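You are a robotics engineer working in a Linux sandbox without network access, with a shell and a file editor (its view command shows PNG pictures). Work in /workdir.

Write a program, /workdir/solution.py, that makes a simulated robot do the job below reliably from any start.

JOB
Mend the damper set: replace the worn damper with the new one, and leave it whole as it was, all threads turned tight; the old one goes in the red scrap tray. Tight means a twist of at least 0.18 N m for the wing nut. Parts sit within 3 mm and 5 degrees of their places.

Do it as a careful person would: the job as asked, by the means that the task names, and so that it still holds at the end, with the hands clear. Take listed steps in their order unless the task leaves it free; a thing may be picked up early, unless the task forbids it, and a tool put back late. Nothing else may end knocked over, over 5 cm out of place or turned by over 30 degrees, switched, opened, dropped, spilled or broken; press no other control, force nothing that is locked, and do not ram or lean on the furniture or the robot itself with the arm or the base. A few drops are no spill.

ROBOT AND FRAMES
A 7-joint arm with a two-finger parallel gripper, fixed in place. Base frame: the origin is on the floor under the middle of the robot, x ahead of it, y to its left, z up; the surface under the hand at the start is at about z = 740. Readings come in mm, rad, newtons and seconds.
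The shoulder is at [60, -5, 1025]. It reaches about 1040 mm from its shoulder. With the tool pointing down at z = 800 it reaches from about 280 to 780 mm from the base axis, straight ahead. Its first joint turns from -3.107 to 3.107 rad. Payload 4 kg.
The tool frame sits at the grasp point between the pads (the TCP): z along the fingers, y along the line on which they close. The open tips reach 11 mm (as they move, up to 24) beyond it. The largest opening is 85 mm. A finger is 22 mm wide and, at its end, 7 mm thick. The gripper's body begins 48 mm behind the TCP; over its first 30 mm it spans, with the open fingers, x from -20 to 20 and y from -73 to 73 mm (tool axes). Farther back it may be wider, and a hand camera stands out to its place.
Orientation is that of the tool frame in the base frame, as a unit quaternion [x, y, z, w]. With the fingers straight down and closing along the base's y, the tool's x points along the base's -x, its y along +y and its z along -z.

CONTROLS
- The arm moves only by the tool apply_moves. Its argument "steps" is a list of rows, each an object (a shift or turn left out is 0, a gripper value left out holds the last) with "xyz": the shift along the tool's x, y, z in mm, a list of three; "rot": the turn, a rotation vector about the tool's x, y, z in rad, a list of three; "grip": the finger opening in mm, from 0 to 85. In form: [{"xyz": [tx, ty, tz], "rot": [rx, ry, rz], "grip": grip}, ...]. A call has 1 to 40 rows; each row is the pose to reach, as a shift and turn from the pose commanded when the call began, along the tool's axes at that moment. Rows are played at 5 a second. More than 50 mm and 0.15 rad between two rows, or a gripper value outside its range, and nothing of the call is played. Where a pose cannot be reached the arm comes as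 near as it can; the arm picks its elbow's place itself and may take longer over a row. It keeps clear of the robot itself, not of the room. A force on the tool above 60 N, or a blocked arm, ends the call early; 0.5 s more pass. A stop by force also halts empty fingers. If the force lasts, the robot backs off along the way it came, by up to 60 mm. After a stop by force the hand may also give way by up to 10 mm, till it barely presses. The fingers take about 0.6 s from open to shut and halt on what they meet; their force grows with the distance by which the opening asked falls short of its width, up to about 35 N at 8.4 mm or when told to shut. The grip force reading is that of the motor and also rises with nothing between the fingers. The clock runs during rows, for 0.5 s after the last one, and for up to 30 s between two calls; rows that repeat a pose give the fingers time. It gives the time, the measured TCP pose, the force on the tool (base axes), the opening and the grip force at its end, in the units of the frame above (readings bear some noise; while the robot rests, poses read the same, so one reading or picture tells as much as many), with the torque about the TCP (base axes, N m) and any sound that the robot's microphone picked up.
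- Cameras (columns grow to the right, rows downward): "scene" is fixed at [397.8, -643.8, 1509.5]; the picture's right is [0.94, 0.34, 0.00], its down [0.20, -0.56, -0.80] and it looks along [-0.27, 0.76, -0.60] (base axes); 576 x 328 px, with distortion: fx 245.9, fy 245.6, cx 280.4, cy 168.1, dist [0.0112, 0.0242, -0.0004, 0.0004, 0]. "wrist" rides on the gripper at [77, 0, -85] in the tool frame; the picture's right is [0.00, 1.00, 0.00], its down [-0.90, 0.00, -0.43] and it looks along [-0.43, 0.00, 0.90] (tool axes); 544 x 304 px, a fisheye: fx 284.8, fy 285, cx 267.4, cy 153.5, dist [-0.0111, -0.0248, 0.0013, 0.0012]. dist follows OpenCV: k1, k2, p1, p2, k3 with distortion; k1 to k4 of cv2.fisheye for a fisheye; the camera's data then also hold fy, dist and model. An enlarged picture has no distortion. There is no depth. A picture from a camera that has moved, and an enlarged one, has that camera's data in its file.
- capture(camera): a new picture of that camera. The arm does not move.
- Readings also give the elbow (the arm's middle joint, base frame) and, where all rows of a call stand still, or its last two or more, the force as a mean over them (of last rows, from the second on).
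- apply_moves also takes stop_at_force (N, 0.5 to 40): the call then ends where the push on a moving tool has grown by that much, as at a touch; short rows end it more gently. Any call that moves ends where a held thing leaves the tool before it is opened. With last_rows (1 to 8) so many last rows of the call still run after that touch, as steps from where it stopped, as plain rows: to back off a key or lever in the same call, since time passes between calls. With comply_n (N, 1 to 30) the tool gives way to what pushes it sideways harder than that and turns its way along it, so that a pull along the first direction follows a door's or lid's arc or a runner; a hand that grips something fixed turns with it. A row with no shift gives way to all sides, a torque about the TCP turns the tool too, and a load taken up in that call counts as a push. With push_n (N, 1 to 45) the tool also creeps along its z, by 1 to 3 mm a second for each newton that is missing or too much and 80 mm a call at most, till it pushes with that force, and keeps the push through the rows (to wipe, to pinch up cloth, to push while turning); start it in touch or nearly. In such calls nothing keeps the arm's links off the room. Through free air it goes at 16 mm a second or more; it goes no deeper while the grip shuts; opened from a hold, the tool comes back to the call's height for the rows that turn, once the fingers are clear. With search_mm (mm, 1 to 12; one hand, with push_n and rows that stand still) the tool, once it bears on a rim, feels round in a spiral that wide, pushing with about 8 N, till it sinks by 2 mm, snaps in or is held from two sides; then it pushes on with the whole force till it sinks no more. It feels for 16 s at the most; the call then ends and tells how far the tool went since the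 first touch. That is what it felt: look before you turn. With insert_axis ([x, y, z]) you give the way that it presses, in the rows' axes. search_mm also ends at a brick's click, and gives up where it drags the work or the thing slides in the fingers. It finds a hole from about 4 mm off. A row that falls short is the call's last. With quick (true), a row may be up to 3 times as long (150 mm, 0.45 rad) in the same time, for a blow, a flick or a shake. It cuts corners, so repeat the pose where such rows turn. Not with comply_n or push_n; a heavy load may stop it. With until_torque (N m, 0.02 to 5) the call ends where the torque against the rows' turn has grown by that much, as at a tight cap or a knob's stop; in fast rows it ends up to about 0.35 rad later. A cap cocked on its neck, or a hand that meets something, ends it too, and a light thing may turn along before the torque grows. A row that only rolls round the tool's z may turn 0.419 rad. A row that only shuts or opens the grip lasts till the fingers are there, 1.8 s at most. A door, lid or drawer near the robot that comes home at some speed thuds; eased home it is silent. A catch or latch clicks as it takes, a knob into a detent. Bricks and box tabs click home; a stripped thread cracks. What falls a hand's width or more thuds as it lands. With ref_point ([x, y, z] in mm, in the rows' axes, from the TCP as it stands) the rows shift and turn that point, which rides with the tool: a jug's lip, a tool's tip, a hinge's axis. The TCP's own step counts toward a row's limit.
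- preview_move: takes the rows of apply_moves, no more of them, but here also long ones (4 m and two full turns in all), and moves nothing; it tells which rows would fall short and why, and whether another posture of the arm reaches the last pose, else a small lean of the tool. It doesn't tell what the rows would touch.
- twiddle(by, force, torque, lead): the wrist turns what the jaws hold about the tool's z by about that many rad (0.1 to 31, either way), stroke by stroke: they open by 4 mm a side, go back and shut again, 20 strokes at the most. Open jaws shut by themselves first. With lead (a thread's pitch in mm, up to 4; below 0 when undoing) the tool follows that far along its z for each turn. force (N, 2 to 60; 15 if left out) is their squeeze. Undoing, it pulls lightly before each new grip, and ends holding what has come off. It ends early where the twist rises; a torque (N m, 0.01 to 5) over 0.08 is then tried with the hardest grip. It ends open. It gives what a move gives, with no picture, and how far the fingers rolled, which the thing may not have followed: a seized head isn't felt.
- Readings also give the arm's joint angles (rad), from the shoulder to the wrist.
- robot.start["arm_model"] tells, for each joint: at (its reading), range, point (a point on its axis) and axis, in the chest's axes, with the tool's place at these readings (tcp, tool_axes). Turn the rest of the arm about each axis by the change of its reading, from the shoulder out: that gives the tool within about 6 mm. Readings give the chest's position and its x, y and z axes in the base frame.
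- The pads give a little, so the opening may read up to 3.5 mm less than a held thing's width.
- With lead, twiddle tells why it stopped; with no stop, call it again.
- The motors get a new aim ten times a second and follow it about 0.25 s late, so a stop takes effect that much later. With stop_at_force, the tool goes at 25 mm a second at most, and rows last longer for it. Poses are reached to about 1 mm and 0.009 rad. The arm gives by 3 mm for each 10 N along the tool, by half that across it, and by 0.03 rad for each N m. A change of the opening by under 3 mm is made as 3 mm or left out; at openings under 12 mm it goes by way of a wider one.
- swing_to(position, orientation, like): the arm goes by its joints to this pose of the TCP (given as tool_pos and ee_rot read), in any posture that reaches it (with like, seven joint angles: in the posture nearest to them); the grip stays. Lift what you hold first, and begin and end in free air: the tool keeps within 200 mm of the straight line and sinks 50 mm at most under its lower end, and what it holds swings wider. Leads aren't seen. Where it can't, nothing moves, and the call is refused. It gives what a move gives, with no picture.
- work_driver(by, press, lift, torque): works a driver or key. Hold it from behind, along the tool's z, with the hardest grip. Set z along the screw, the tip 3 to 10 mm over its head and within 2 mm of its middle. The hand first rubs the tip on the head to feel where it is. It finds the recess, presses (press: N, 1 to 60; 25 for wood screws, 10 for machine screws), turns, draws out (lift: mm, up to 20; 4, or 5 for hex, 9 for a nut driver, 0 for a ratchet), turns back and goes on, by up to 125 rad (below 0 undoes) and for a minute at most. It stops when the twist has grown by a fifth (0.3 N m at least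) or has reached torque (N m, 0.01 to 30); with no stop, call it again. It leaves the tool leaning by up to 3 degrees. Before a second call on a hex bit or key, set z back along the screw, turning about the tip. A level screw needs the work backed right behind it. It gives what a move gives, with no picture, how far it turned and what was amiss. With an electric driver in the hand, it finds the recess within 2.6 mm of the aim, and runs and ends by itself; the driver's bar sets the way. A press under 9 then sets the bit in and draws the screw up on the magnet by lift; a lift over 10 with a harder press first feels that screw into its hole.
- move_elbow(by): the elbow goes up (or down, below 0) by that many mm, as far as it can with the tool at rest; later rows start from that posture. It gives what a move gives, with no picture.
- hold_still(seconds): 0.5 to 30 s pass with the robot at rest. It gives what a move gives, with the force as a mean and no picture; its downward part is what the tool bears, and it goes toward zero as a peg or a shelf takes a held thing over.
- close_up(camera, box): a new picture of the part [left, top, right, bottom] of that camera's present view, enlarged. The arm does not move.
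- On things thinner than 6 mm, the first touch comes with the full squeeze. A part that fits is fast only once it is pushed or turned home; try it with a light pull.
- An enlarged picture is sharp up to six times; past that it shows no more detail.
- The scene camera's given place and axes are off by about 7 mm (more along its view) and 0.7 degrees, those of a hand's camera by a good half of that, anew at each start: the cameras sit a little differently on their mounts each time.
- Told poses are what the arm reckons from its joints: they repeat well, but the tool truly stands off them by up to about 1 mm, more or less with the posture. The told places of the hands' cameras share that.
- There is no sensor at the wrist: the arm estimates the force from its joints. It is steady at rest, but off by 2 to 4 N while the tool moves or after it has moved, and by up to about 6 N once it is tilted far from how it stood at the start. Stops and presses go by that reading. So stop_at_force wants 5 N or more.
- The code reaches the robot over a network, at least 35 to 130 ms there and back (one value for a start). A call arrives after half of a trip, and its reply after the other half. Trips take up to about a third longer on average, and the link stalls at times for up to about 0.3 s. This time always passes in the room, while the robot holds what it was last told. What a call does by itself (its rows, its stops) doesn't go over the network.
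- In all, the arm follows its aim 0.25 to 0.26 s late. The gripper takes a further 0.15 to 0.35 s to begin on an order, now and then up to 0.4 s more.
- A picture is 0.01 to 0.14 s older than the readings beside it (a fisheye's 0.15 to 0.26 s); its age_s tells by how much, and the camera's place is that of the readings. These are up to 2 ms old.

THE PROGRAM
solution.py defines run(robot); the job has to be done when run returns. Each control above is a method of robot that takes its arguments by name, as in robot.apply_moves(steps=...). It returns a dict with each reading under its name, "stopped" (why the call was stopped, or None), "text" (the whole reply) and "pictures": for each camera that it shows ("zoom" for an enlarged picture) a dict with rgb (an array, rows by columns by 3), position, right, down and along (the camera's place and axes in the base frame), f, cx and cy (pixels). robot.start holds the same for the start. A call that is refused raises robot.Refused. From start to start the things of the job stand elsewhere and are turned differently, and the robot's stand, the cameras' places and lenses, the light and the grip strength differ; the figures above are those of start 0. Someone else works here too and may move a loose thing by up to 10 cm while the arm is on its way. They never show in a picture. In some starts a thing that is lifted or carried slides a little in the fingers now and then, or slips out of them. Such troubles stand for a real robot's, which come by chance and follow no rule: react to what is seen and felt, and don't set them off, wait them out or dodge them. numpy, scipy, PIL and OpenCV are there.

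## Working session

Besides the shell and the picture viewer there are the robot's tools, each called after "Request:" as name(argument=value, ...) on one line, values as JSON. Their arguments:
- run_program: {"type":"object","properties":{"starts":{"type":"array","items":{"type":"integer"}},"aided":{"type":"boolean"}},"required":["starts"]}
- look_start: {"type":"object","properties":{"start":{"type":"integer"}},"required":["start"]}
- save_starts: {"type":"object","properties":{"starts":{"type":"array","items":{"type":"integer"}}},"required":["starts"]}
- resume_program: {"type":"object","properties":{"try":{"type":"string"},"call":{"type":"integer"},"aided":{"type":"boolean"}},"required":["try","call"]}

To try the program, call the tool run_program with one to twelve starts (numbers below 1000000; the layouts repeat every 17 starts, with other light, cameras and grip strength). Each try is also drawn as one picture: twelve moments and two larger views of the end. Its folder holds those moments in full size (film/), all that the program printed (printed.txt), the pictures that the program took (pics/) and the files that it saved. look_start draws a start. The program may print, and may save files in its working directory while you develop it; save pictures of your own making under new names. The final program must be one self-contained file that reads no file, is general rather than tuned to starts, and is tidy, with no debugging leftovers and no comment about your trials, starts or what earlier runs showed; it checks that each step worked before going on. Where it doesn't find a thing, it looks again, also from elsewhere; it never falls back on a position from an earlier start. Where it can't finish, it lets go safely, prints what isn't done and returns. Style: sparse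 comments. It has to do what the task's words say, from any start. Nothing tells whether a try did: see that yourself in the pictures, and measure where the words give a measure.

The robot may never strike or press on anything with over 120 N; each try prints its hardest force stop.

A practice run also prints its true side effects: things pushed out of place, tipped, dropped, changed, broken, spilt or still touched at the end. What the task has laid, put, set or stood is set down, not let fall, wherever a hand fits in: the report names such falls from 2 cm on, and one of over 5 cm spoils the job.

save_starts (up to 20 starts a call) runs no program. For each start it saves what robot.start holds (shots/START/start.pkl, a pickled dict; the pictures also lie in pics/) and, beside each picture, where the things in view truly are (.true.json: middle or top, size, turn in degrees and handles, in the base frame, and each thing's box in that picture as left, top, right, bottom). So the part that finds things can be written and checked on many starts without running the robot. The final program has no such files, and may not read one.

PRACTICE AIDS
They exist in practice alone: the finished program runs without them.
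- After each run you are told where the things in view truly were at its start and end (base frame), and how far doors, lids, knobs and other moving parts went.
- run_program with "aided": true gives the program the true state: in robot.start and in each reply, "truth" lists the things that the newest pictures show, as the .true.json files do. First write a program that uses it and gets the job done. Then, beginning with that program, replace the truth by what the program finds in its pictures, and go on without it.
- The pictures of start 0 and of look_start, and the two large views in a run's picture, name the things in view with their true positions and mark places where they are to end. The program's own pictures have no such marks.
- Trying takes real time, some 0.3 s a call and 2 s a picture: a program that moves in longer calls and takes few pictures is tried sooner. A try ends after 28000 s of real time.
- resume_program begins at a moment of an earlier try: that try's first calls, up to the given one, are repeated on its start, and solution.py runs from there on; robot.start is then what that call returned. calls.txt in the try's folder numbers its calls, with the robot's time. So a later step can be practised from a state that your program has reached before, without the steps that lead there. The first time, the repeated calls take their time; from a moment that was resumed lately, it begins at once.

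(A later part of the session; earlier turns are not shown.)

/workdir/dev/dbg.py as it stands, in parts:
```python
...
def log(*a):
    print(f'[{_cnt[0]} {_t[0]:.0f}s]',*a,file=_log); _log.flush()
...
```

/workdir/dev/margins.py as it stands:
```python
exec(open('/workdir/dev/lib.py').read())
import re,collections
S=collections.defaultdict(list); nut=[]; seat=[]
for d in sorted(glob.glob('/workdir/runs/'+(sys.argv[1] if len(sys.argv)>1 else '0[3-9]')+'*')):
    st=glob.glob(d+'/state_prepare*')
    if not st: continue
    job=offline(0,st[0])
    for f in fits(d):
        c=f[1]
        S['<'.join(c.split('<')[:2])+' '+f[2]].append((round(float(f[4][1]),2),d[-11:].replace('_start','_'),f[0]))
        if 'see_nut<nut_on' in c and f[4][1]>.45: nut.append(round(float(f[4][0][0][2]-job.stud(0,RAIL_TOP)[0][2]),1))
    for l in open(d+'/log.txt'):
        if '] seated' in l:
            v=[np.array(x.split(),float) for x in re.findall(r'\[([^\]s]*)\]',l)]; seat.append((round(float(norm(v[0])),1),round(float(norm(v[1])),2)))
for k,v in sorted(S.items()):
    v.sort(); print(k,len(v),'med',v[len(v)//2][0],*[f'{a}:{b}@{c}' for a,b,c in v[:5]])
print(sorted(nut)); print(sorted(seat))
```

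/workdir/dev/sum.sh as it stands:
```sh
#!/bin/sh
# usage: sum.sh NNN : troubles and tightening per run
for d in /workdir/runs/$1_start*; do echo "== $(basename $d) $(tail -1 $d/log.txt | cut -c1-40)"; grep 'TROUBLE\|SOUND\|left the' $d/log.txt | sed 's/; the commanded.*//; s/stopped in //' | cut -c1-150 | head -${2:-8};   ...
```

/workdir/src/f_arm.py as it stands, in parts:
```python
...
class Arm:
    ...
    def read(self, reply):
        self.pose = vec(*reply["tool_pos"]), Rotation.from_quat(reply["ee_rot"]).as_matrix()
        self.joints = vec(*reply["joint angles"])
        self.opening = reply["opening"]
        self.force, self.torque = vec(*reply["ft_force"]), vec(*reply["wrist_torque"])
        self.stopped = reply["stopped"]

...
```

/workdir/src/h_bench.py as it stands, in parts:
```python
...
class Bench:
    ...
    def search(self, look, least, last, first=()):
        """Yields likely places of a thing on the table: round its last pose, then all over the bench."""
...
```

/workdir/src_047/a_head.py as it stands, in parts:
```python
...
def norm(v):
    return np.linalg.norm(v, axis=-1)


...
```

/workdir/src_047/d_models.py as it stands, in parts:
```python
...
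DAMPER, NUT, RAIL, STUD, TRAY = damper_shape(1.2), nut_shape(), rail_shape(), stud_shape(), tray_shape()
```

Request:
run_program(starts=[60,61,62,63,64,65,66,67,68,69,52,48], aided=true)

```text
start 60: the program ran to its end; ended at 1712 s after 1095 calls; force stops 0; side effects: none; picture: runs/055_start60/film.png
truly, at the start (base frame, mm): damper middle [580.0, 182.0, 802.0], turned -90.0 degrees; damper middle [580.0, 153.0, 802.0], turned -90.0 degrees; damper middle [580.0, 124.0, 802.0], turned -90.0 degrees; new damper middle [642.0, -96.0, 751.0], turned -109.0 degrees; damper middle [580.0, 66.0, 802.0], turned -90.0 degrees; damper middle [580.0, 37.0, 802.0], turned -90.0 degrees; damper rail middle [580.0, 110.0, 848.0], turned -90.0 degrees; wing nut middle [580.0, 218.0, 865.0], turned -90.0 degrees; worn damper middle [580.0, 95.0, 802.0], turned -90.0 degrees; red scrap tray top [461.0, 351.0, 744.0], turned 95.0 degrees
truly, at the end (base frame, mm): damper middle [580.0, 182.0, 802.0], turned -90.0 degrees; damper middle [580.0, 153.0, 802.0], turned -90.0 degrees; damper middle [580.0, 124.0, 802.0], turned -90.0 degrees; new damper middle [580.0, 95.0, 802.0], turned -90.0 degrees; damper middle [580.0, 66.0, 802.0], turned -90.0 degrees; damper middle [580.0, 37.0, 802.0], turned -90.0 degrees; damper rail middle [580.0, 110.0, 848.0], turned -90.0 degrees; wing nut middle [580.0, 218.0, 865.0], turned -114.0 degrees; wing nut middle [580.0, 2.0, 865.0], turned -140.0 degrees; worn damper middle [469.0, 348.0, 755.0], turned -65.0 degrees; red scrap tray top [461.0, 351.0, 744.0], turned 95.0 degrees; scrap tray middle [461.0, 351.0, 752.0], turned -85.0 degrees; leaflet middle [869.0, 86.0, 873.0], turned -93.0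 degrees; damper stand middle [502.0, -118.0, 766.0], turned -80.0 degrees
The damper set is mended.

start 61: the program ran to its end; ended at 1318 s after 804 calls; force stops 0; side effects: none; picture: runs/055_start61/film.png
truly, at the start (base frame, mm): damper middle [680.0, 232.0, 802.0], turned -90.0 degrees; damper middle [680.0, 203.0, 802.0], turned -90.0 degrees; damper middle [680.0, 174.0, 802.0], turned -90.0 degrees; new damper middle [681.0, -52.0, 751.0], turned 73.0 degrees; damper middle [680.0, 116.0, 802.0], turned -90.0 degrees; damper middle [680.0, 87.0, 802.0], turned -90.0 degrees; damper rail middle [680.0, 160.0, 848.0], turned -90.0 degrees; wing nut middle [680.0, 268.0, 865.0], turned -90.0 degrees; wing nut middle [680.0, 52.0, 865.0], turned -90.0 degrees; worn damper middle [680.0, 145.0, 802.0], turned -90.0 degrees; red scrap tray top [695.0, 423.0, 744.0], turned 109.0 degrees; damper stand middle [610.0, -49.0, 766.0], turned -117.0 degrees; bass key block middle [662.0, -207.0, 784.0], turned -90.0 degrees; key slip middle [690.0, -149.0, 757.0], turned 0.0 degrees
truly, at the end (base frame, mm): damper middle [680.0, 232.0, 802.0], turned -90.0 degrees; damper middle [680.0, 203.0, 802.0], turned -90.0 degrees; damper middle [680.0, 174.0, 802.0], turned -90.0 degrees; new damper middle [680.0, 145.0, 802.0], turned -90.0 degrees; damper middle [680.0, 116.0, 802.0], turned -90.0 degrees; damper middle [680.0, 87.0, 802.0], turned -90.0 degrees; damper rail middle [680.0, 160.0, 848.0], turned -90.0 degrees; wing nut middle [680.0, 268.0, 865.0], turned -108.0 degrees; wing nut middle [680.0, 52.0, 865.0], turned 40.0 degrees; worn damper middle [695.0, 418.0, 755.0], turned -25.0 degrees; red scrap tray top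 [697.0, 422.0, 744.0], turned 109.0 degrees; scrap tray middle [697.0, 422.0, 752.0], turned -71.0 degrees; leaflet middle [929.0, 119.0, 873.0], turned -96.0 degrees; damper stand middle [610.0, -49.0, 766.0], turned -117.0 degrees
The damper set is mended.

start 62: the program ran to its end; ended at 1338 s after 839 calls; force stops 0; side effects: none; picture: runs/055_start62/film.png
truly, at the start (base frame, mm): damper middle [630.0, 332.0, 802.0], turned -90.0 degrees; damper middle [630.0, 303.0, 802.0], turned -90.0 degrees; damper middle [630.0, 274.0, 802.0], turned -90.0 degrees; new damper middle [521.0, 57.0, 751.0], turned -20.0 degrees; damper middle [630.0, 216.0, 802.0], turned -90.0 degrees; damper middle [630.0, 187.0, 802.0], turned -90.0 degrees; damper rail middle [630.0, 260.0, 848.0], turned -90.0 degrees; wing nut middle [630.0, 368.0, 865.0], turned -90.0 degrees; wing nut middle [630.0, 152.0, 865.0], turned -90.0 degrees; worn damper middle [630.0, 245.0, 802.0], turned -90.0 degrees; red scrap tray top [578.0, 517.0, 744.0], turned 77.0 degrees; damper stand middle [625.0, 72.0, 766.0], turned -85.0 degrees
truly, at the end (base frame, mm): damper middle [630.0, 332.0, 802.0], turned -90.0 degrees; damper middle [630.0, 303.0, 802.0], turned -90.0 degrees; damper middle [630.0, 274.0, 802.0], turned -90.0 degrees; new damper middle [630.0, 245.0, 802.0], turned -90.0 degrees; damper middle [630.0, 216.0, 802.0], turned -90.0 degrees; damper middle [630.0, 187.0, 802.0], turned -90.0 degrees; damper rail middle [630.0, 261.0, 848.0], turned -90.0 degrees; wing nut middle [630.0, 368.0, 865.0], turned -125.0 degrees; wing nut middle [630.0, 152.0, 865.0], turned 12.0 degrees; worn damper middle [577.0, 519.0, 755.0], turned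 0.0 degrees; red scrap tray top [579.0, 518.0, 744.0], turned 77.0 degrees; scrap tray middle [579.0, 518.0, 752.0], turned -103.0 degrees; leaflet middle [915.0, 275.0, 873.0], turned -94.0 degrees; damper stand middle [625.0, 72.0, 766.0], turned -85.0 degrees
The damper set is mended.

start 63: the program ran to its end; ended at 1352 s after 843 calls; force stops 0; side effects: none; picture: runs/055_start63/film.png
truly, at the start (base frame, mm): damper middle [644.0, -247.0, 802.0], turned -135.0 degrees; damper middle [624.0, -267.0, 802.0], turned -135.0 degrees; damper middle [603.0, -288.0, 802.0], turned -135.0 degrees; new damper middle [415.0, -394.0, 751.0], turned 15.0 degrees; damper middle [562.0, -329.0, 802.0], turned -135.0 degrees; damper middle [542.0, -349.0, 802.0], turned -135.0 degrees; damper rail middle [594.0, -297.0, 848.0], turned -135.0 degrees; wing nut middle [670.0, -221.0, 865.0], turned -135.0 degrees; wing nut middle [518.0, -373.0, 865.0], turned -135.0 degrees; worn damper middle [583.0, -308.0, 802.0], turned -135.0 degrees; red scrap tray top [789.0, -82.0, 744.0], turned 22.0 degrees
truly, at the end (base frame, mm): damper middle [644.0, -247.0, 802.0], turned -135.0 degrees; damper middle [624.0, -267.0, 802.0], turned -135.0 degrees; damper middle [603.0, -288.0, 802.0], turned -135.0 degrees; new damper middle [583.0, -308.0, 802.0], turned -135.0 degrees; damper middle [562.0, -329.0, 802.0], turned -135.0 degrees; damper middle [542.0, -349.0, 802.0], turned -135.0 degrees; damper rail middle [594.0, -297.0, 848.0], turned -135.0 degrees; wing nut middle [670.0, -221.0, 865.0], turned -159.0 degrees; wing nut middle [518.0, -373.0, 865.0], turned -39.0 degrees; worn damper middle [794.0, -84.0, 755.0], turned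 -68.0 degrees; red scrap tray top [789.0, -83.0, 744.0], turned 22.0 degrees; scrap tray middle [789.0, -83.0, 752.0], turned -158.0 degrees; leaflet middle [911.0, -429.0, 873.0], turned -127.0 degrees; damper stand middle [453.0, -461.0, 766.0], turned -113.0 degrees
The damper set is mended.

start 64: the program ran to its end; ended at 1663 s after 1047 calls; force stops 0; side effects: none; picture: runs/055_start64/film.png
truly, at the start (base frame, mm): damper middle [680.0, 232.0, 802.0], turned -90.0 degrees; damper middle [680.0, 203.0, 802.0], turned -90.0 degrees; damper middle [680.0, 174.0, 802.0], turned -90.0 degrees; new damper middle [578.0, 1.0, 751.0], turned 150.0 degrees; damper middle [680.0, 116.0, 802.0], turned -90.0 degrees; damper middle [680.0, 87.0, 802.0], turned -90.0 degrees; damper rail middle [680.0, 160.0, 848.0], turned -90.0 degrees; wing nut middle [680.0, 268.0, 865.0], turned -90.0 degrees; wing nut middle [680.0, 52.0, 865.0], turned -90.0 degrees; worn damper middle [680.0, 145.0, 802.0], turned -90.0 degrees; red scrap tray top [550.0, 392.0, 744.0], turned 108.0 degrees; bass key block middle [662.0, -207.0, 784.0], turned -90.0 degrees; key slip middle [690.0, -149.0, 757.0], turned 0.0 degrees; damper stand middle [768.0, -73.0, 766.0], turned -122.0 degrees; natural key middle [740.0, -311.0, 755.0], turned -90.0 degrees; sharp key middle [766.0, -268.0, 759.0], turned -90.0 degrees
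truly, at the end (base frame, mm): damper middle [680.0, 232.0, 802.0], turned -90.0 degrees; damper middle [680.0, 203.0, 802.0], turned -90.0 degrees; damper middle [680.0, 174.0, 802.0], turned -90.0 degrees; new damper middle [680.0, 145.0, 802.0], turned -90.0 degrees; damper middle [680.0, 116.0, 802.0], turned -90.0 degrees; damper middle [680.0, 87.0, 802.0], turned -90.0 degrees; damper rail middle [680.0, 160.0, 848.0], turned -90.0 degrees; wing nut middle [680.0, 268.0, 865.0], turned 58.0 degrees; wing nut middle [680.0, 52.0, 865.0], turned 17.0 degrees; worn damper middle [557.0, 390.0, 755.0], turned -56.0 degrees; red scrap tray top [551.0, 391.0, 744.0], turned 108.0 degrees; scrap tray middle [551.0, 391.0, 752.0], turned -72.0 degrees; leaflet middle [986.0, 264.0, 873.0], turned -95.0 degrees; damper stand middle [768.0, -73.0, 766.0], turned -122.0 degrees
The damper set is mended.

start 65: the program ran to its end; ended at 1439 s after 922 calls; force stops 0; side effects: none; picture: runs/055_start65/film.png
truly, at the start (base frame, mm): damper middle [644.0, -247.0, 802.0], turned -135.0 degrees; damper middle [624.0, -267.0, 802.0], turned -135.0 degrees; damper middle [603.0, -288.0, 802.0], turned -135.0 degrees; new damper middle [435.0, -417.0, 751.0], turned -125.0 degrees; damper middle [562.0, -329.0, 802.0], turned -135.0 degrees; damper middle [542.0, -349.0, 802.0], turned -135.0 degrees; damper rail middle [594.0, -297.0, 848.0], turned -135.0 degrees; wing nut middle [670.0, -221.0, 865.0], turned -135.0 degrees; wing nut middle [518.0, -373.0, 865.0], turned -135.0 degrees; worn damper middle [583.0, -308.0, 802.0], turned -135.0 degrees; red scrap tray top [697.0, -44.0, 744.0], turned 61.0 degrees; damper stand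 middle [380.0, -429.0, 766.0], turned -123.0 degrees; key slip middle [382.0, -523.0, 757.0], turned -45.0 degrees; bass key block middle [322.0, -544.0, 784.0], turned -135.0 degrees
truly, at the end (base frame, mm): damper middle [644.0, -247.0, 802.0], turned -135.0 degrees; damper middle [624.0, -267.0, 802.0], turned -135.0 degrees; damper middle [603.0, -288.0, 802.0], turned -135.0 degrees; new damper middle [583.0, -308.0, 802.0], turned -135.0 degrees; damper middle [562.0, -329.0, 802.0], turned -135.0 degrees; damper middle [542.0, -349.0, 802.0], turned -135.0 degrees; damper rail middle [594.0, -298.0, 848.0], turned -135.0 degrees; wing nut middle [670.0, -221.0, 865.0], turned -158.0 degrees; wing nut middle [518.0, -373.0, 865.0], turned 153.0 degrees; worn damper middle [701.0, -40.0, 755.0], turned -85.0 degrees; red scrap tray top [697.0, -44.0, 744.0], turned 61.0 degrees; scrap tray middle [697.0, -44.0, 752.0], turned -119.0 degrees; leaflet middle [760.0, -565.0, 873.0], turned -132.0 degrees; damper stand middle [380.0, -429.0, 766.0], turned -123.0 degrees
The damper set is mended.

start 66: the program ran to its end; ended at 1324 s after 819 calls; force stops 0; side effects: none; picture: runs/055_start66/film.png
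truly, at the start (base frame, mm): damper middle [630.0, 382.0, 802.0], turned -90.0 degrees; damper middle [630.0, 353.0, 802.0], turned -90.0 degrees; damper middle [630.0, 324.0, 802.0], turned -90.0 degrees; new damper middle [635.0, 62.0, 764.0], turned -65.0 degrees; damper middle [630.0, 266.0, 802.0], turned -90.0 degrees; damper middle [630.0, 237.0, 802.0], turned -90.0 degrees; damper rail middle [630.0, 310.0, 848.0], turned -90.0 degrees; wing nut middle [630.0, 418.0, 865.0], turned -90.0 degrees; wing nut middle [630.0, 202.0, 865.0], turned -90.0 degrees; worn damper middle [630.0, 295.0, 802.0], turned -90.0 degrees; red scrap tray top [609.0, 570.0, 744.0], turned 69.0 degrees; damper stand middle [537.0, 112.0, 766.0], turned -58.0 degrees
truly, at the end (base frame, mm): damper middle [630.0, 382.0, 802.0], turned -90.0 degrees; damper middle [630.0, 353.0, 802.0], turned -90.0 degrees; damper middle [630.0, 324.0, 802.0], turned -90.0 degrees; new damper middle [630.0, 295.0, 802.0], turned -90.0 degrees; damper middle [630.0, 266.0, 802.0], turned -90.0 degrees; damper middle [630.0, 237.0, 802.0], turned -90.0 degrees; damper rail middle [630.0, 311.0, 848.0], turned -90.0 degrees; wing nut middle [630.0, 418.0, 865.0], turned -116.0 degrees; wing nut middle [630.0, 202.0, 865.0], turned -122.0 degrees; worn damper middle [619.0, 572.0, 755.0], turned 46.0 degrees; red scrap tray top [610.0, 571.0, 744.0], turned 69.0 degrees; scrap tray middle [610.0, 571.0, 752.0], turned -111.0 degrees; leaflet middle [929.0, 405.0, 873.0], turned -85.0 degrees; damper stand middle [537.0, 112.0, 766.0], turned -58.0 degrees
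The damper set is mended.

start 67: the program ran to its end; ended at 1487 s after 925 calls; force stops 0; side effects: none; picture: runs/055_start67/film.png
truly, at the start (base frame, mm): damper middle [580.0, 382.0, 802.0], turned -90.0 degrees; damper middle [580.0, 353.0, 802.0], turned -90.0 degrees; damper middle [580.0, 324.0, 802.0], turned -90.0 degrees; new damper middle [465.0, 163.0, 750.0], turned -116.0 degrees; damper middle [580.0, 266.0, 802.0], turned -90.0 degrees; damper middle [580.0, 237.0, 802.0], turned -90.0 degrees; damper rail middle [580.0, 310.0, 848.0], turned -90.0 degrees; wing nut middle [580.0, 418.0, 865.0], turned -90.0 degrees; wing nut middle [580.0, 202.0, 865.0], turned -90.0 degrees; worn damper middle [580.0, 295.0, 802.0], turned -90.0 degrees; red scrap tray top [550.0, 545.0, 744.0], turned 101.0 degrees
truly, at the end (base frame, mm): damper middle [580.0, 382.0, 802.0], turned -90.0 degrees; damper middle [580.0, 353.0, 802.0], turned -90.0 degrees; damper middle [580.0, 324.0, 802.0], turned -90.0 degrees; new damper middle [580.0, 295.0, 802.0], turned -90.0 degrees; damper middle [580.0, 266.0, 802.0], turned -90.0 degrees; damper middle [580.0, 237.0, 802.0], turned -90.0 degrees; damper rail middle [580.0, 310.0, 848.0], turned -90.0 degrees; wing nut middle [580.0, 418.0, 865.0], turned -104.0 degrees; wing nut middle [580.0, 202.0, 865.0], turned 64.0 degrees; worn damper middle [551.0, 541.0, 755.0], turned -22.0 degrees; red scrap tray top [551.0, 545.0, 744.0], turned 101.0 degrees; scrap tray middle [551.0, 545.0, 752.0], turned -79.0 degrees; leaflet middle [826.0, 305.0, 873.0], turned -86.0 degrees; damper stand middle [578.0, 70.0, 766.0], turned -78.0 degrees
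The damper set is mended.

start 68: the program ran to its end; ended at 1310 s after 840 calls; force stops 0; side effects: none; picture: runs/055_start68/film.png
truly, at the start (base frame, mm): damper middle [580.0, 282.0, 802.0], turned -90.0 degrees; damper middle [580.0, 253.0, 802.0], turned -90.0 degrees; damper middle [580.0, 224.0, 802.0], turned -90.0 degrees; new damper middle [650.0, 60.0, 750.0], turned 94.0 degrees; damper middle [580.0, 166.0, 802.0], turned -90.0 degrees; damper middle [580.0, 137.0, 802.0], turned -90.0 degrees; damper rail middle [580.0, 210.0, 848.0], turned -90.0 degrees; wing nut middle [580.0, 318.0, 865.0], turned -90.0 degrees; wing nut middle [580.0, 102.0, 865.0], turned -90.0 degrees; worn damper middle [580.0, 195.0, 802.0], turned -90.0 degrees; red scrap tray top [577.0, 477.0, 744.0], turned 97.0 degrees; damper stand middle [624.0, -24.0, 766.0], turned -103.0 degrees; key slip middle [590.0, -99.0, 757.0], turned 0.0 degrees; bass key block middle [562.0, -157.0, 784.0], turned -90.0 degrees
truly, at the end (base frame, mm): damper middle [580.0, 282.0, 802.0], turned -90.0 degrees; damper middle [580.0, 253.0, 802.0], turned -90.0 degrees; damper middle [580.0, 224.0, 802.0], turned -90.0 degrees; new damper middle [580.0, 195.0, 802.0], turned -90.0 degrees; damper middle [580.0, 166.0, 802.0], turned -90.0 degrees; damper middle [580.0, 137.0, 802.0], turned -90.0 degrees; damper rail middle [581.0, 210.0, 848.0], turned -90.0 degrees; wing nut middle [580.0, 318.0, 865.0], turned -118.0 degrees; wing nut middle [580.0, 102.0, 865.0], turned -156.0 degrees; worn damper middle [579.0, 473.0, 755.0], turned -21.0 degrees; red scrap tray top [579.0, 476.0, 744.0], turned 97.0 degrees; scrap tray middle [579.0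, 476.0, 752.0], turned -83.0 degrees; leaflet middle [909.0, 173.0, 873.0], turned -88.0 degrees; damper stand middle [624.0, -24.0, 766.0], turned -103.0 degrees
The damper set is mended.

start 69: the program ran to its end; ended at 1618 s after 977 calls; force stops 0; side effects: none; picture: runs/055_start69/film.png
truly, at the start (base frame, mm): damper middle [331.0, -580.0, 802.0], turned 180.0 degrees; damper middle [302.0, -580.0, 802.0], turned 180.0 degrees; damper middle [273.0, -580.0, 802.0], turned 180.0 degrees; new damper middle [81.0, -598.0, 751.0], turned -81.0 degrees; damper middle [215.0, -580.0, 802.0], turned 180.0 degrees; damper middle [186.0, -580.0, 802.0], turned 180.0 degrees; damper rail middle [260.0, -580.0, 848.0], turned -180.0 degrees; wing nut middle [368.0, -580.0, 865.0], turned -180.0 degrees; worn damper middle [244.0, -580.0, 802.0], turned 180.0 degrees; red scrap tray top [500.0, -514.0, 744.0], turned 23.0 degrees; bass key block middle [-107.0, -562.0, 784.0], turned -180.0 degrees
truly, at the end (base frame, mm): damper middle [331.0, -580.0, 802.0], turned 180.0 degrees; damper middle [302.0, -580.0, 802.0], turned 180.0 degrees; damper middle [273.0, -580.0, 802.0], turned 180.0 degrees; new damper middle [244.0, -580.0, 802.0], turned 180.0 degrees; damper middle [216.0, -580.0, 802.0], turned 180.0 degrees; damper middle [186.0, -580.0, 802.0], turned 180.0 degrees; damper rail middle [259.0, -580.0, 848.0], turned 180.0 degrees; wing nut middle [368.0, -580.0, 865.0], turned 158.0 degrees; wing nut middle [152.0, -580.0, 865.0], turned 105.0 degrees; worn damper middle [492.0, -520.0, 755.0], turned -131.0 degrees; red scrap tray top [499.0, -516.0, 744.0], turned 23.0 degrees; scrap tray middle [499.0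, -516.0, 752.0], turned -157.0 degrees; leaflet middle [207.0, -870.0, 873.0], turned 170.0 degrees; damper stand middle [66.0, -513.0, 766.0], turned 161.0 degrees
The damper set is mended.

start 52: the program ran to its end; ended at 1304 s after 847 calls; force stops 0; side effects: none; picture: runs/055_start52/film.png
truly, at the start (base frame, mm): damper middle [331.0, -580.0, 802.0], turned 180.0 degrees; damper middle [302.0, -580.0, 802.0], turned 180.0 degrees; damper middle [273.0, -580.0, 802.0], turned 180.0 degrees; new damper middle [81.0, -598.0, 751.0], turned -81.0 degrees; damper middle [215.0, -580.0, 802.0], turned 180.0 degrees; damper middle [186.0, -580.0, 802.0], turned 180.0 degrees; damper rail middle [260.0, -580.0, 848.0], turned -180.0 degrees; wing nut middle [368.0, -580.0, 865.0], turned -180.0 degrees; wing nut middle [152.0, -580.0, 865.0], turned -180.0 degrees; worn damper middle [244.0, -580.0, 802.0], turned 180.0 degrees; red scrap tray top [500.0, -514.0, 744.0], turned 23.0 degrees
truly, at the end (base frame, mm): damper middle [331.0, -580.0, 802.0], turned 180.0 degrees; damper middle [302.0, -580.0, 802.0], turned 180.0 degrees; damper middle [273.0, -580.0, 802.0], turned 180.0 degrees; new damper middle [245.0, -580.0, 802.0], turned -180.0 degrees; damper middle [215.0, -580.0, 802.0], turned 180.0 degrees; damper middle [186.0, -580.0, 802.0], turned 180.0 degrees; damper rail middle [260.0, -580.0, 848.0], turned -180.0 degrees; wing nut middle [368.0, -580.0, 865.0], turned 153.0 degrees; wing nut middle [152.0, -580.0, 865.0], turned -53.0 degrees; worn damper middle [493.0, -520.0, 755.0], turned -135.0 degrees; red scrap tray top [499.0, -516.0, 744.0], turned 23.0 degrees; scrap tray middle [499.0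, -516.0, 752.0], turned -157.0 degrees; leaflet middle [207.0, -870.0, 873.0], turned 170.0 degrees; damper stand middle [66.0, -513.0, 766.0], turned 161.0 degrees
The damper set is mended.

start 48: the program ran to its end; ended at 1367 s after 860 calls; force stops 0; side effects: none; picture: runs/055_start48/film.png
truly, at the start (base frame, mm): damper middle [644.0, -247.0, 802.0], turned -135.0 degrees; damper middle [624.0, -267.0, 802.0], turned -135.0 degrees; damper middle [603.0, -288.0, 802.0], turned -135.0 degrees; new damper middle [435.0, -417.0, 751.0], turned -125.0 degrees; damper middle [562.0, -329.0, 802.0], turned -135.0 degrees; damper middle [542.0, -349.0, 802.0], turned -135.0 degrees; damper rail middle [594.0, -297.0, 848.0], turned -135.0 degrees; wing nut middle [670.0, -221.0, 865.0], turned -135.0 degrees; wing nut middle [518.0, -373.0, 865.0], turned -135.0 degrees; worn damper middle [583.0, -308.0, 802.0], turned -135.0 degrees; red scrap tray top [697.0, -44.0, 744.0], turned 61.0 degrees
truly, at the end (base frame, mm): damper middle [644.0, -247.0, 802.0], turned -135.0 degrees; damper middle [624.0, -267.0, 802.0], turned -135.0 degrees; damper middle [603.0, -288.0, 802.0], turned -135.0 degrees; new damper middle [583.0, -308.0, 802.0], turned -135.0 degrees; damper middle [562.0, -329.0, 802.0], turned -135.0 degrees; damper middle [542.0, -349.0, 802.0], turned -135.0 degrees; damper rail middle [594.0, -297.0, 848.0], turned -135.0 degrees; wing nut middle [670.0, -221.0, 865.0], turned -160.0 degrees; wing nut middle [518.0, -373.0, 865.0], turned 164.0 degrees; worn damper middle [703.0, -42.0, 755.0], turned 50.0 degrees; red scrap tray top [697.0, -44.0, 744.0], turned 61.0 degrees; scrap tray middle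 [697.0, -44.0, 752.0], turned -119.0 degrees; leaflet middle [760.0, -565.0, 873.0], turned -132.0 degrees; damper stand middle [380.0, -429.0, 766.0], turned -123.0 degrees
The damper set is mended.
```

```bash
cd /workdir; cp -r src src_055; dev/sum.sh 055 10 2>&1 | grep -v 'TROUBLE attempt' | cut -c1-150; python3 dev/margins.py 055 | cut -c1-160
```

```text
== 055_start48 [859 1365s] STEP <lambda> []
0.27] 0.0 ] -0.17 0.67] -0.02 damper [583.0, -308.0, 802.0] -135.0 1
== 055_start52 [846 1302s] STEP <lambda> []
0.47] 0.11 0.92] 0.0 0.62] 0.11 damper [245.0, -580.0, 802.0] -180.0 1
== 055_start60 [1094 1710s] STEP <lambda> []
[273 429s] STOP play<line<go row 7: the held thing left the tool
[273 429s] TROUBLE check_hold<play<line<go a part slipped out of the fingers
[595 914s] STOP play<line<go row 9: the held thing left the tool
[595 914s] TROUBLE check_hold<play<line<go a part slipped out of the fingers
[827 1260s] STOP play<line<rise row 3: the held thing left the tool
[827 1260s] TROUBLE check_hold<play<line<rise a part slipped out of the fingers
0.39] -0.12 ] -0.08 damper [580.0, 95.0, 802.0] -90.0 0
== 055_start61 [803 1316s] STEP <lambda> []
0.61] -0.02 0.56] 0.09 damper [680.0, 145.0, 802.0] -90.0 1
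== 055_start62 [838 1336s] STEP <lambda> []
0.49] 0.34 0.54] 0.12 0.63] 0.23 1.01] 0.08 ] 0.17 ] 0.28 damper [630.0, 245.0, 802.0] -90.0 1
== 055_start63 [842 1350s] STEP <lambda> []
0.58] 0.15 0.67] 0.27 1.04] 0.09 0.48] 0.04 0.38] -0.09 damper [583.0, -308.0, 802.0] -135.0 1
== 055_start64 [1046 1661s] STEP <lambda> []
[444 703s] TROUBLE check_hold<play<line<go a part slipped out of the fingers
0.41] 0.05 0.62] 0.15 ] 0.02 0.31] -0.08 0.42] -0.04 damper [680.0, 145.0, 802.0] -90.0 1
== 055_start65 [921 1437s] STEP <lambda> []
[648 977s] TROUBLE reach_for<take<fetch<nut_on the wing nut is not where it was
] -0.11 0.08] -0.15 0.62] -0.28 0.53] -0.05 damper [583.0, -308.0, 802.0] -135.0 1
== 055_start66 [818 1322s] STEP <lambda> []
0.58] -0.07 0.66] 0.24 0.86] 0.13 damper [630.0, 295.0, 802.0] -90.0 1
== 055_start67 [924 1484s] STEP <lambda> []
[634 1000s] TROUBLE rail_back<attempt<run<run the rail does not go over its studs
0.51] 0.01 0.53] 0.05 damper [580.0, 295.0, 802.0] -90.0 1
== 055_start68 [839 1308s] STEP <lambda> []
0.45] 0.05 0.37] 0.23 0.46] 0.21 1.33] 0.31 0.99] 0.11 damper [580.0, 195.0, 802.0] -90.0 1
== 055_start69 [976 1616s] STEP <lambda> []
[93 148s] TROUBLE close_on<take<pick_up<lay_ready the fingers miss the new damper
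[162 275s] TROUBLE close_on<take<pick_up<lay_ready the fingers miss the new damper
[584 970s] TROUBLE lay<put_down<rail_off<attempt something is in the way of the rail
0.58] 0.1 0.57] 0.06 damper [244.0, -580.0, 802.0] 180.0 1
aim_at<insert SET 16 med 0.55 0.44:055_48@567 0.49:055_69@693 0.52:055_52@543 0.52:055_63@543 0.53:055_52@555
aim_at<rail_back SET 26 med 0.49 0.45:055_67@625 0.46:055_63@595 0.46:055_65@613 0.47:055_48@622 0.47:055_61@575
best:any_fit<locate DAMPER 6 med 0.67 0.62:055_69@143 0.62:055_69@143 0.67:055_69@216 0.67:055_69@216 0.76:055_60@653
best:any_fit<locate NUT 10 med 0.77 0.7:055_65@704 0.7:055_65@704 0.72:055_60@330 0.73:055_60@330 0.77:055_60@885
best:glance<find NUT 25 med 0.75 0.22:055_64@542 0.69:055_65@823 0.73:055_48@761 0.73:055_63@622 0.73:055_64@935
best:glance<find RAIL 13 med 0.98 0.86:055_48@594 0.87:055_52@581 0.88:055_69@718 0.92:055_66@548 0.97:055_60@758
best:look_in_hand<aim_at DAMPER 2 med 0.92 0.75:055_69@693 0.92:055_60@730
best:look_in_hand<aim_at RAIL 1 med 0.78 0.78:055_69@738
best:look_in_hand<lay DAMPER 2 med 0.99 0.92:055_52@85 0.99:055_67@85
best:look_in_hand<lay NUT 15 med 0.98 0.95:055_48@312 0.95:055_67@435 0.95:055_68@281 0.96:055_52@286 0.96:055_52@404
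best:look_in_hand<lay RAIL 3 med 0.84 0.82:055_69@591 0.84:055_69@580 0.95:055_66@429
best:look_in_hand<rail_back RAIL 1 med 0.75 0.75:055_69@732
best:look_in_hand<start_nut NUT 2 med 0.97 0.96:055_69@791 0.97:055_64@957
best:place_camera<calibrate SET 120 med 0.51 0.33:055_66@27 0.38:055_66@27 0.41:055_48@34 0.41:055_65@27 0.41:055_65@27
best:rail_seated<rail_back RAIL 12 med 0.72 0.67:055_62@605 0.68:055_63@613 0.7:055_48@640 0.7:055_66@595 0.7:055_68@603
best:see_in_slot<new_in DAMPER 13 med 0.81 0.52:055_48@587 0.52:055_63@561 0.54:055_60@606 0.71:055_69@711 0.74:055_65@578
best:see_in_slot<worn_out DAMPER 12 med 0.71 0.56:055_48@493 0.57:055_65@453 0.59:055_63@472 0.65:055_52@473 0.69:055_61@450
best:see_nut<nut_off NUT 26 med 0.94 0.21:055_60@283 0.21:055_64@454 0.87:055_48@334 0.89:055_52@186 0.91:055_52@309
best:see_nut<nut_on NUT 26 med 0.88 0.21:055_60@837 0.22:055_65@657 0.83:055_62@838 0.84:055_48@859 0.84:055_63@842
best:spy_felts<find DAMPER 51 med 0.75 0.55:055_63@71 0.6:055_48@92 0.6:055_65@68 0.63:055_48@209 0.63:055_63@518
calibrate<prepare SET 24 med 0.64 0.52:055_66@27 0.58:055_48@34 0.6:055_48@34 0.61:055_52@23 0.61:055_69@25
look_in_hand<aim_at DAMPER 16 med 0.91 0.41:055_69@693 0.45:055_60@730 0.81:055_52@555 0.86:055_52@543 0.87:055_61@521
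look_in_hand<aim_at RAIL 26 med 0.89 0.69:055_69@738 0.76:055_69@745 0.82:055_48@622 0.82:055_61@567 0.84:055_52@609
look_in_hand<insert DAMPER 13 med 0.98 0.93:055_61@515 0.95:055_65@519 0.96:055_63@536 0.98:055_48@561 0.98:055_52@537
look_in_hand<lay DAMPER 78 med 0.91 0.45:055_52@85 0.62:055_67@85 0.75:055_66@99 0.76:055_61@86 0.81:055_48@508
look_in_hand<lay NUT 52 med 0.91 0.44:055_64@324 0.45:055_52@286 0.45:055_52@404 0.46:055_67@435 0.47:055_63@292
look_in_hand<lay RAIL 28 med 0.89 0.42:055_69@591 0.53:055_69@580 0.62:055_66@429 0.75:055_63@448 0.75:055_64@649
look_in_hand<rail_back RAIL 13 med 0.84 0.64:055_69@732 0.71:055_61@561 0.73:055_63@582 0.8:055_52@595 0.82:055_60@773
look_in_hand<start_nut NUT 24 med 0.98 0.59:055_69@791 0.67:055_64@957 0.88:055_48@781 0.94:055_48@670 0.94:055_69@899
reach_for<reach_nut NUT 24 med 0.96 0.94:055_48@343 0.94:055_69@452 0.95:055_64@356 0.95:055_66@188 0.95:055_67@224
reach_for<take DAMPER 54 med 0.9 0.43:055_52@480 0.46:055_68@467 0.49:055_63@477 0.52:055_61@456 0.52:055_69@627
reach_for<take NUT 29 med 0.93 0.0:055_65@648 0.86:055_64@507 0.88:055_69@884 0.89:055_48@766 0.89:055_60@337
reach_for<take RAIL 25 med 0.75 0.64:055_67@666 0.69:055_61@552 0.69:055_63@573 0.72:055_48@452 0.72:055_60@764
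spot_set<find_set SET 39 med 0.56 0.07:055_64@8 0.08:055_64@8 0.1:055_64@8 0.27:055_66@7 0.33:055_48@9
start_nut<nut_on STUD 24 med 1.0 0.8:055_52@655 0.84:055_65@726 0.86:055_63@761 0.88:055_52@768 0.9:055_48@781
[-3.0, -2.6, -1.3, -1.3, -1.2, -1.1, -1.1, -1.1, -1.0, -1.0, -1.0, -1.0, -0.9, -0.9, -0.9, -0.8, -0.8, -0.8, -0.8, -0.7, -0.6, -0.4, 0.0, 0.0]
[(0.2, 0.0), (0.2, 0.01), (0.2, 0.02), (0.2, 0.02), (0.2, 0.02), (0.3, 0.0), (0.4, 0.01), (0.4, 0.02), (0.6, 0.04), (0.9, 0.01), (0.9, 0.02), (2.7, 0.01)]
```

```bash
cd /workdir; sed -n '/STEP rail_back/,/STEP nut_on/p' runs/055_start67/log.txt | cut -c1-210 | grep -v scan | head -24; echo; sed -n '/STEP ready_damper/,/STEP nut_off/p' runs/055_start69/log.txt | cut -c1-210 | grep -v 'scan\|any_fit' | head -40; echo;  sed -n '/STEP rail_off/,/STEP worn_out/p' runs/055_start69/log.txt | cut -c1-210 | grep -v 'scan\|any_fit' | head -40
```

```text
[590 944s] STEP rail_back []
[597 957s]   fit best:glance<find<lay_ready RAIL [77, 78] 0.99 [ 401.  -109.4  740.5] up[0. 0. 1.] hd-180
[597 957s] found rail [ 401.  -109.4  740.5] up[0. 0. 1.] hd-180
[597 957s]   TRUE  damper rail [401.0, -110.0, 748.0] 90.0 0
[602 963s]   fit reach_for<take<fetch RAIL [79] 0.84 [ 401.3 -109.9  740.6] up[0. 0. 1.] hd180 d [ 0.3 -0.5  0. ] [-0.2  0.  -0.2]
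[604 966s] lower reach_for<take<fetch left 0.0 p [ 400.9 -148.9  766.3] err [-0.35 -0.98 -0.25] [-0.41  0.08 -0.22] F [ 0.9  0.1 -2. ] T [-0.19  0.27  0.2 ] g 40.5 q [-0.27  0.63  0.19  2.11 -0.26  0.42 -0.91] 
[607 969s] shut p [ 401.4 -148.3  766.5] err [ 0.15 -0.38 -0.05] [ 0.    0.32 -0.22] F [ 2.  -1.1 -1.3] T [0.18 0.29 0.04] g 18.0 q [-0.27  0.63  0.19  2.1  -0.27  0.43 -0.91] 
[608 970s] hold take<fetch<rail_back rail 18.0 tool z [-0.01  0.   -1.  ]
[611 972s]   fit look_in_hand<rail_back<attempt RAIL [80] 0.95 [-38.4   0.1  25.8] up[ 0.   -0.02 -1.  ] hd90 d [-0.  -0.1 -0.1] [-0.   0.9 -0.1]
[617 984s]   fit look_in_hand<aim_at<rail_back RAIL [81] 0.91 [-38.5   0.2  25.9] up[ 0.   -0.01 -1.  ] hd90 d [-0.1  0.1  0.1] [ 0.1 -0.6 -0.1]
[617 984s]   fit aim_at<rail_back<attempt SET [81] 0.5 [579.7 309.8 741.4] up[-0. -0.  1.] hd0 d [ 0.  -0.2  0.3] [ 0.   0.  -0.1]
[625 990s]   fit look_in_hand<aim_at<rail_back RAIL [82] 0.89 [-38.5   0.2  25.9] up[ 0.01 -0.01 -1.  ] hd90 d [-0.  0.  0.] [ 0.  -0.1  0. ]
[625 990s]   fit aim_at<rail_back<attempt SET [82] 0.45 [579.6 310.  741.6] up[-0. -0.  1.] hd0 d [-0.1 -0.1  0.5] [ 0.   0.  -0.1]
[632 998s] STOP play<line<lower stopped in row 8: the force on the tool changed by as much as was asked; the commanded pose now lies on the row's line, as far along as the tool got
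[634 1000s] lower rail_back<attempt<run left 17.3 p [579.9 349.3 882.5] err [-0.4 -0.1  1.2] [-0.   -0.16  0.  ] F [ 2.5 -0.2 -1. ] T [0.11 0.36 0.01] g 18.0 q [ 0.42  0.94 -0.43  0.97  0.36  1.3   0.78] 
[634 1000s] TROUBLE rail_back<attempt<run<run the rail does not go over its studs
[634 1000s] TROUBLE attempt<run<run the rail does not go over its studs
[639 1007s] spot rail [339. 369. 740.] [-240.   60.    0.] 0.0
[641 1009s]   fit look_in_hand<lay<put_down RAIL [84] 0.95 [-38.5   0.1  25.8] up[ 0.   -0.02 -1.  ] hd90 d [-0.  -0.2 -0.1] [-0.1  0.7  0.1]
[641 1009s] way rail [339.4 369.1 740. ] up[0. 0. 1.] hd0 tool z [ 0.   -0.02 -1.  ]
[645 1016s]   fit look_in_hand<lay<put_down RAIL [85] 0.84 [-38.5   0.1  25.8] up[ 0.   -0.03 -1.  ] hd90 d [ 0.  0. -0.] [0.  0.4 0. ]
[647 1021s] STOP play<line<lower stopped in row 20: the force on the tool changed by as much as was asked; the commanded pose now lies on the row's line, as far along as the tool got
[649 1023s] lower lay<put_down<free_hand left 8.1 p [339.3 409.6 766.9] err [0.3 0.4 0.2] [-0.24 -0.24  0.  ] F [1.6 0.6 2.3] T [0.02 0.29 0.11] g 18.0 q [ 0.79  0.83 -0.3   1.65  0.36  0.73  0.29] 
[651 1026s] let go rail [339.5 370.6 741.8] up[0.   0.01 1.  ] hd0

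[52 79s] STEP ready_damper []
[70 106s]   fit best:spy_felts<find<lay_ready DAMPER [19, 20] 0.68 [  76.9 -574.8  756. ] up[-0.02  1.   -0.03] hd-171
[73 112s] found new damper [  76.9 -574.8  756. ] up[-0.02  1.   -0.03] hd-171
[73 112s]   TRUE  new damper [81.0, -598.0, 751.0] -81.0 91
[78 120s] spot new damper [ 319. -370.  740.] [-210.   60.    0.] 0.0
[86 140s]   fit reach_for<take<pick_up DAMPER [23] 0.77 [  76.6 -575.   756.1] up[-0.    1.   -0.03] hd-171 d [-0.3 -0.2  0. ] [-0.2  0.9 -0. ]
[88 143s] lower reach_for<take<pick_up left 0.0 p [  73.8 -572.9  769.8] err [-0.86  0.29  0.58] [-0.11  0.34  0.15] F [ 0.   0.4 -0.9] T [ 0.05  0.05 -0.01] g 66.0 q [-1.43  0.86  0.38  1.58 -0.76  0.72 -2.08]
[91 146s] shut p [  74.8 -573.4  769.7] err [ 0.14 -0.21  0.48] [-0.18 -0.18  0.13] F [-0.9  1.  -0.3] T [-0.1  -0.03 -0.01] g 57.8 q [-1.44  0.87  0.37  1.58 -0.77  0.73 -2.07] 
[93 148s] TROUBLE close_on<take<pick_up<lay_ready the fingers miss the new damper
[93 148s] TROUBLE attempt<run<run the fingers miss the new damper
[129 199s]   likely [  79. -576.  759.] 0.66 [  75.5 -583.7  746.8] up[-0.04  0.96  0.29] hd11
[143 229s] LOCATED new damper [  77.9 -574.3  756.2] up[-0.    1.   -0.03] hd-170
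[143 229s] found new damper [  77.9 -574.3  756.2] up[-0.    1.   -0.03] hd-170
[143 229s]   TRUE  new damper [82.0, -597.0, 751.0] -82.0 91
[147 250s] go view<view<looks_bare p [ 319.8 -342.   962.2] err [0.55 0.   0.4 ] [-0.02 -0.25 -0.07] F [-0.8 -0.3 -0.1] T [0.03 0.06 0.04] g 85.1 q [-0.09  0.24  0.73  2.04  0.22  0.63 -0.94] 
[149 251s] spot new damper [ 319. -370.  740.] [-210.   60.    0.] 0.0
[155 266s]   fit reach_for<take<pick_up DAMPER [38] 0.83 [  77.6 -574.2  756.4] up[ 0.    1.   -0.03] hd-170 d [-0.3  0.1  0.2] [ 0.1  0.3 -0.1]
[157 269s] lower reach_for<take<pick_up left 0.0 p [  78.  -577.3  769.1] err [ 0.11 -0.27  0.36] [-0.2  -0.19 -0.13] F [-0.1 -0.2  0.3] T [-0.06  0.14  0.09] g 66.0 q [-1.66  0.83 -0.01  1.64 -0.43  0.49  0.86
[160 273s] shut p [  77.5 -576.3  768.4] err [-0.39  0.73 -0.34] [0.4  0.43 0.4 ] F [-0.7  0.9 -0.3] T [-0.14  0.03  0.05] g 57.8 q [-1.65  0.83 -0.    1.63 -0.41  0.51  0.85] 
[162 275s] TROUBLE close_on<take<pick_up<lay_ready the fingers miss the new damper
[162 275s] TROUBLE attempt<run<run the fingers miss the new damper
[201 326s]   likely [  79. -572.  759.] 0.68 [  76.3 -568.   747.6] up[-0.02  0.97  0.24] hd-170
[216 356s] LOCATED new damper [  76.9 -568.4  752.7] up[ 0.    0.74 -0.67] hd-173
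[216 356s] found new damper [  76.9 -568.4  752.7] up[ 0.    0.74 -0.67] hd-173
[216 356s]   TRUE  new damper [80.0, -589.0, 764.0] -83.0 132
[220 377s] spot new damper [ 319. -370.  740.] [-210.   60.    0.] 0.0
[225 388s]   fit reach_for<take<pick_up DAMPER [53] 0.81 [  77.  -568.3  752.8] up[ 0.    0.74 -0.67] hd-173 d [0.1 0.1 0.2] [0. 0. 0.]
[227 391s] lower reach_for<take<pick_up left 0.0 p [  75.3 -560.9  762.8] err [-0.11  0.15 -0.27] [-0.07 -0.15 -0.45] F [ 0.   0.7 -0.2] T [ 0.11  0.19 -0.02] g 66.3 q [-1.54  0.83  0.03  1.59 -0.07  0.57  0.27
[230 395s] shut p [  75.5 -560.8  763.2] err [0.09 0.25 0.13] [-0.04  0.29  0.01] F [-0.5  1.1 -0.5] T [-0.04  0.16 -0.09] g 54.8 q [-1.53  0.83  0.03  1.59 -0.07  0.58  0.27] 
[231 396s] hold take<pick_up<lay_ready new damper 54.8 tool z [ 0.01 -0.14 -0.99]
[234 398s]   fit look_in_hand<lay<put_down DAMPER [54] 0.88 [ 6.4 -0.3 11. ] up[ 0.01 -0.83  0.56] hd96 d [ 0.3 -0.4 -0.2] [ 0.3  0.3 -0.1]
[234 398s] way new damper [ 307.6 -371.8  752.6] up[ 0.    0.76 -0.65] hd-56 tool z [ 0.1   0.05 -0.99]
[240 409s]   fit look_in_hand<lay<put_down DAMPER [55] 0.81 [ 6.5 -0.3 11. ] up[ 0.   -0.82  0.57] hd96 d [ 0.1  0.1 -0. ] [-0.5  0.2 -0. ]
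[242 414s] STOP play<line<lower stopped in row 18: the force on the tool changed by as much as was asked; the commanded pose now lies on the row's line, as far along as the tool got
[244 416s] lower lay<put_down<lay_ready left 6.6 p [ 301.7 -376.9  763.4] err [ 0.  -0.1 -0.1] [0. 0. 0.] F [-0.2  0.5  0.3] T [-0.22  0.1  -0.13] g 54.1 q [-1.31  0.78 -0.36  1.83  0.27  0.59  1.53] 
[246 418s] let go new damper [ 307.4 -371.7  753.2] up[-0.01  0.76 -0.65] hd-56
[262 445s]   fit best:spy_felts<find<lay_ready DAMPER [57, 58] 0.73 [ 308.  -371.2  752.3] up[-0.    0.74 -0.67] hd-52
[265 450s] found new damper [ 308.  -371.2  752.3] up[-0.    0.74 -0.67] hd-52
[265 450s]   TRUE  new damper [324.0, -359.0, 764.0] 38.0 132
[270 460s]   fit reach_for<take<pick_up DAMPER [60] 0.85 [ 308.2 -371.1  752.7] up[-0.    0.74 -0.67] hd-52 d [0.2 0.1 0.4] [ 0.3 -0.3 -0. ]

[551 919s] STEP rail_off []
[558 931s] spot rail [-161. -370.  740.] [-210. -420.    0.] 0.0
[564 940s]   fit reach_for<take<rail_off RAIL [80] 0.77 [ 259.9 -579.7  841. ] up[-0.   -0.01  1.  ] hd-90 d [ 0.5  0.2 -0. ] [-0.   0.1 -0.1]
[566 943s] lower reach_for<take<rail_off left 0.0 p [ 297.9 -579.9  866.7] err [-0.11 -0.19 -0.25] [-0.   -0.23 -0.27] F [ 0.5  0.6 -0.2] T [-0.08  0.42 -0.01] g 40.9 q [-1.15  0.91  0.08  1.02 -0.07  1.22  1.2
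[569 946s] shut p [ 298.2 -579.6  867.3] err [0.19 0.11 0.35] [ 0.    0.34 -0.15] F [-1.2  1.4 -1.6] T [-0.24  0.13  0.08] g 18.2 q [-1.15  0.91  0.08  1.01 -0.06  1.23  1.21] 
[570 947s] hold take<rail_off<attempt rail 18.2 tool z [-0.01  0.   -1.  ]
[573 950s]   fit look_in_hand<lay<put_down RAIL [81] 0.87 [-38.2   0.1  26.5] up[-0.  0. -1.] hd90 d [-0.1 -0.1  0. ] [-0.1 -0.3 -0.1]
[573 950s] way rail [-160.7 -370.1  740. ] up[0. 0. 1.] hd90 tool z [-0. -0. -1.]
[580 963s]   fit look_in_hand<lay<put_down RAIL [82] 0.53 [-38.4   0.1  26.4] up[-0.   -0.01 -1.  ] hd90 d [-0.3 -0.  -0.1] [0.  0.9 0. ]
[580 963s]   fit best:look_in_hand<lay<put_down RAIL [82] 0.84 [-39.1   0.4  18.6] up[ 0.02  0.01 -1.  ] hd90
[582 968s] STOP play<line<lower stopped in row 13: the force on the tool changed by as much as was asked; the commanded pose now lies on the row's line, as far along as the tool got
[584 970s] lower lay<put_down<rail_off left 16.0 p [-199.7 -371.1  769. ] err [ 0.   0.  -0.1] [0. 0. 0.] F [-0.8  0.6  1.7] T [-0.13 -0.22  0.16] g 18.2 q [-2.02  0.74  0.24  1.82 -0.24  0.63 -0.76] 
[584 970s] TROUBLE lay<put_down<rail_off<attempt something is in the way of the rail
[584 970s] TROUBLE attempt<run<run something is in the way of the rail
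[589 978s] spot rail [-131. -370.  740.] [-210. -390.    0.] 0.0
[591 979s]   fit look_in_hand<lay<put_down RAIL [84] 0.42 [-39.    0.4  18.7] up[ 0.02  0.02 -1.  ] hd89 d [0.1 0.1 0.1] [ 0.1 -0.8 -0.1]
[591 979s]   fit best:look_in_hand<lay<put_down RAIL [84] 0.82 [-38.4   0.1  26.5] up[-0.    0.01 -1.  ] hd90
[591 979s] way rail [-130.7 -370.1  740. ] up[0. 0. 1.] hd90 tool z [-0.01 -0.   -1.  ]
[596 986s]   fit look_in_hand<lay<put_down RAIL [85] 0.8 [-38.2   0.   26.4] up[-0.  0. -1.] hd90 d [ 0.2 -0.  -0.1] [-0.   0.4  0.1]
[598 992s] STOP play<line<lower stopped in row 19: the force on the tool changed by as much as was asked; the commanded pose now lies on the row's line, as far along as the tool got
[600 994s] lower lay<put_down<free_hand left 8.4 p [-169.1 -370.3  768.8] err [-0.1 -0.1  0. ] [0. 0. 0.] F [ 0.   0.6 -0.2] T [-0.06  0.21  0.01] g 18.2 q [-1.98  0.7   0.21  1.89 -0.25  0.57 -0.79] 
[602 996s] let go rail [-130.9 -370.3  742.4] up[ 0.01 -0.    1.  ] hd90
[604 999s] SAVED rail_off
[604 999s] STEP worn_out []
```

```bash
cd /workdir; cat > /tmp/t.py <<'E'
exec(open('/workdir/dev/lib.py').read())
import re
R=[]
for d in sorted(glob.glob('/workdir/runs/0[3-9]*')):
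    if not os.path.exists(d+'/log.txt'): continue
    L=open(d+'/log.txt').read().split('\n')
    for i,l in enumerate(L):
        m=re.search(r'fit best:see_in_slot<(\w+)\S* DAMPER \[(.*?)\] (\S+) \[(.*?)\]',l)
        if m:
            g=[float(x.split()[-1]) for x in L[i+1:i+3] if 'colour gold' in x]
            T=[x for x in L[i+1:i+6] if 'TRUE slot' in x]
            p=np.array(m[4].split(),float)
            near=any(norm(np.array(eval(re.search(r'(\[[^s]*?\])',x.split('damper')[1])[1]))[:2]-p[:2])<12 for x in T) if T else None
            R.append((str(near),float(m[3]),np.mean(g).round(2) if g else -1,d[-11:],m[2],round(p[2])))
for r in sorted(R):
    if r[0]!='True' or r[1]<.62 or r[2]>.05: print(*r)
E
python3 /tmp/t.py
```

```text
False 0.48 -1 037_start36 67, 68 848
False 0.49 -1 037_start34 83, 84 833
False 0.49 -1 037_start37 68, 69 849
False 0.5 -1 030_start17 142, 143 847
False 0.5 -1 054_start54 3, 4 843
False 0.5 0.6 053_start54 66, 67 845
False 0.51 0.28 039_start37 1, 2 848
False 0.51 0.3 037_start37 94, 95 843
False 0.51 0.38 053_start55 92, 93 844
False 0.51 0.42 033_start18 67, 68 847
False 0.51 0.6 033_start25 84, 85 845
False 0.52 0.26 042_start37 1, 2 848
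False 0.52 0.35 037_start35 94, 95 844
False 0.52 0.53 037_start39 83, 84 844
False 0.53 0.33 037_start35 111, 112 843
False 0.53 0.4 054_start54 25, 26 844
False 0.53 0.49 053_start51 60, 61 847
False 0.54 0.36 037_start38 81, 82 844
False 0.54 0.38 055_start60 85, 86 844
False 0.54 0.43 033_start25 67, 68 844
False 0.56 -1 030_start17 139, 140 844
True 0.52 0.0 055_start63 68, 69 825
True 0.52 0.02 055_start48 68, 69 824
True 0.55 0.02 053_start48 68, 69 824
True 0.56 0.01 055_start48 54, 55 824
True 0.57 0.01 055_start65 54, 55 826
True 0.59 0.0 055_start63 54, 55 825
True 0.61 0.0 053_start48 54, 55 824
True 0.61 0.01 048_start46 54, 55 826
```

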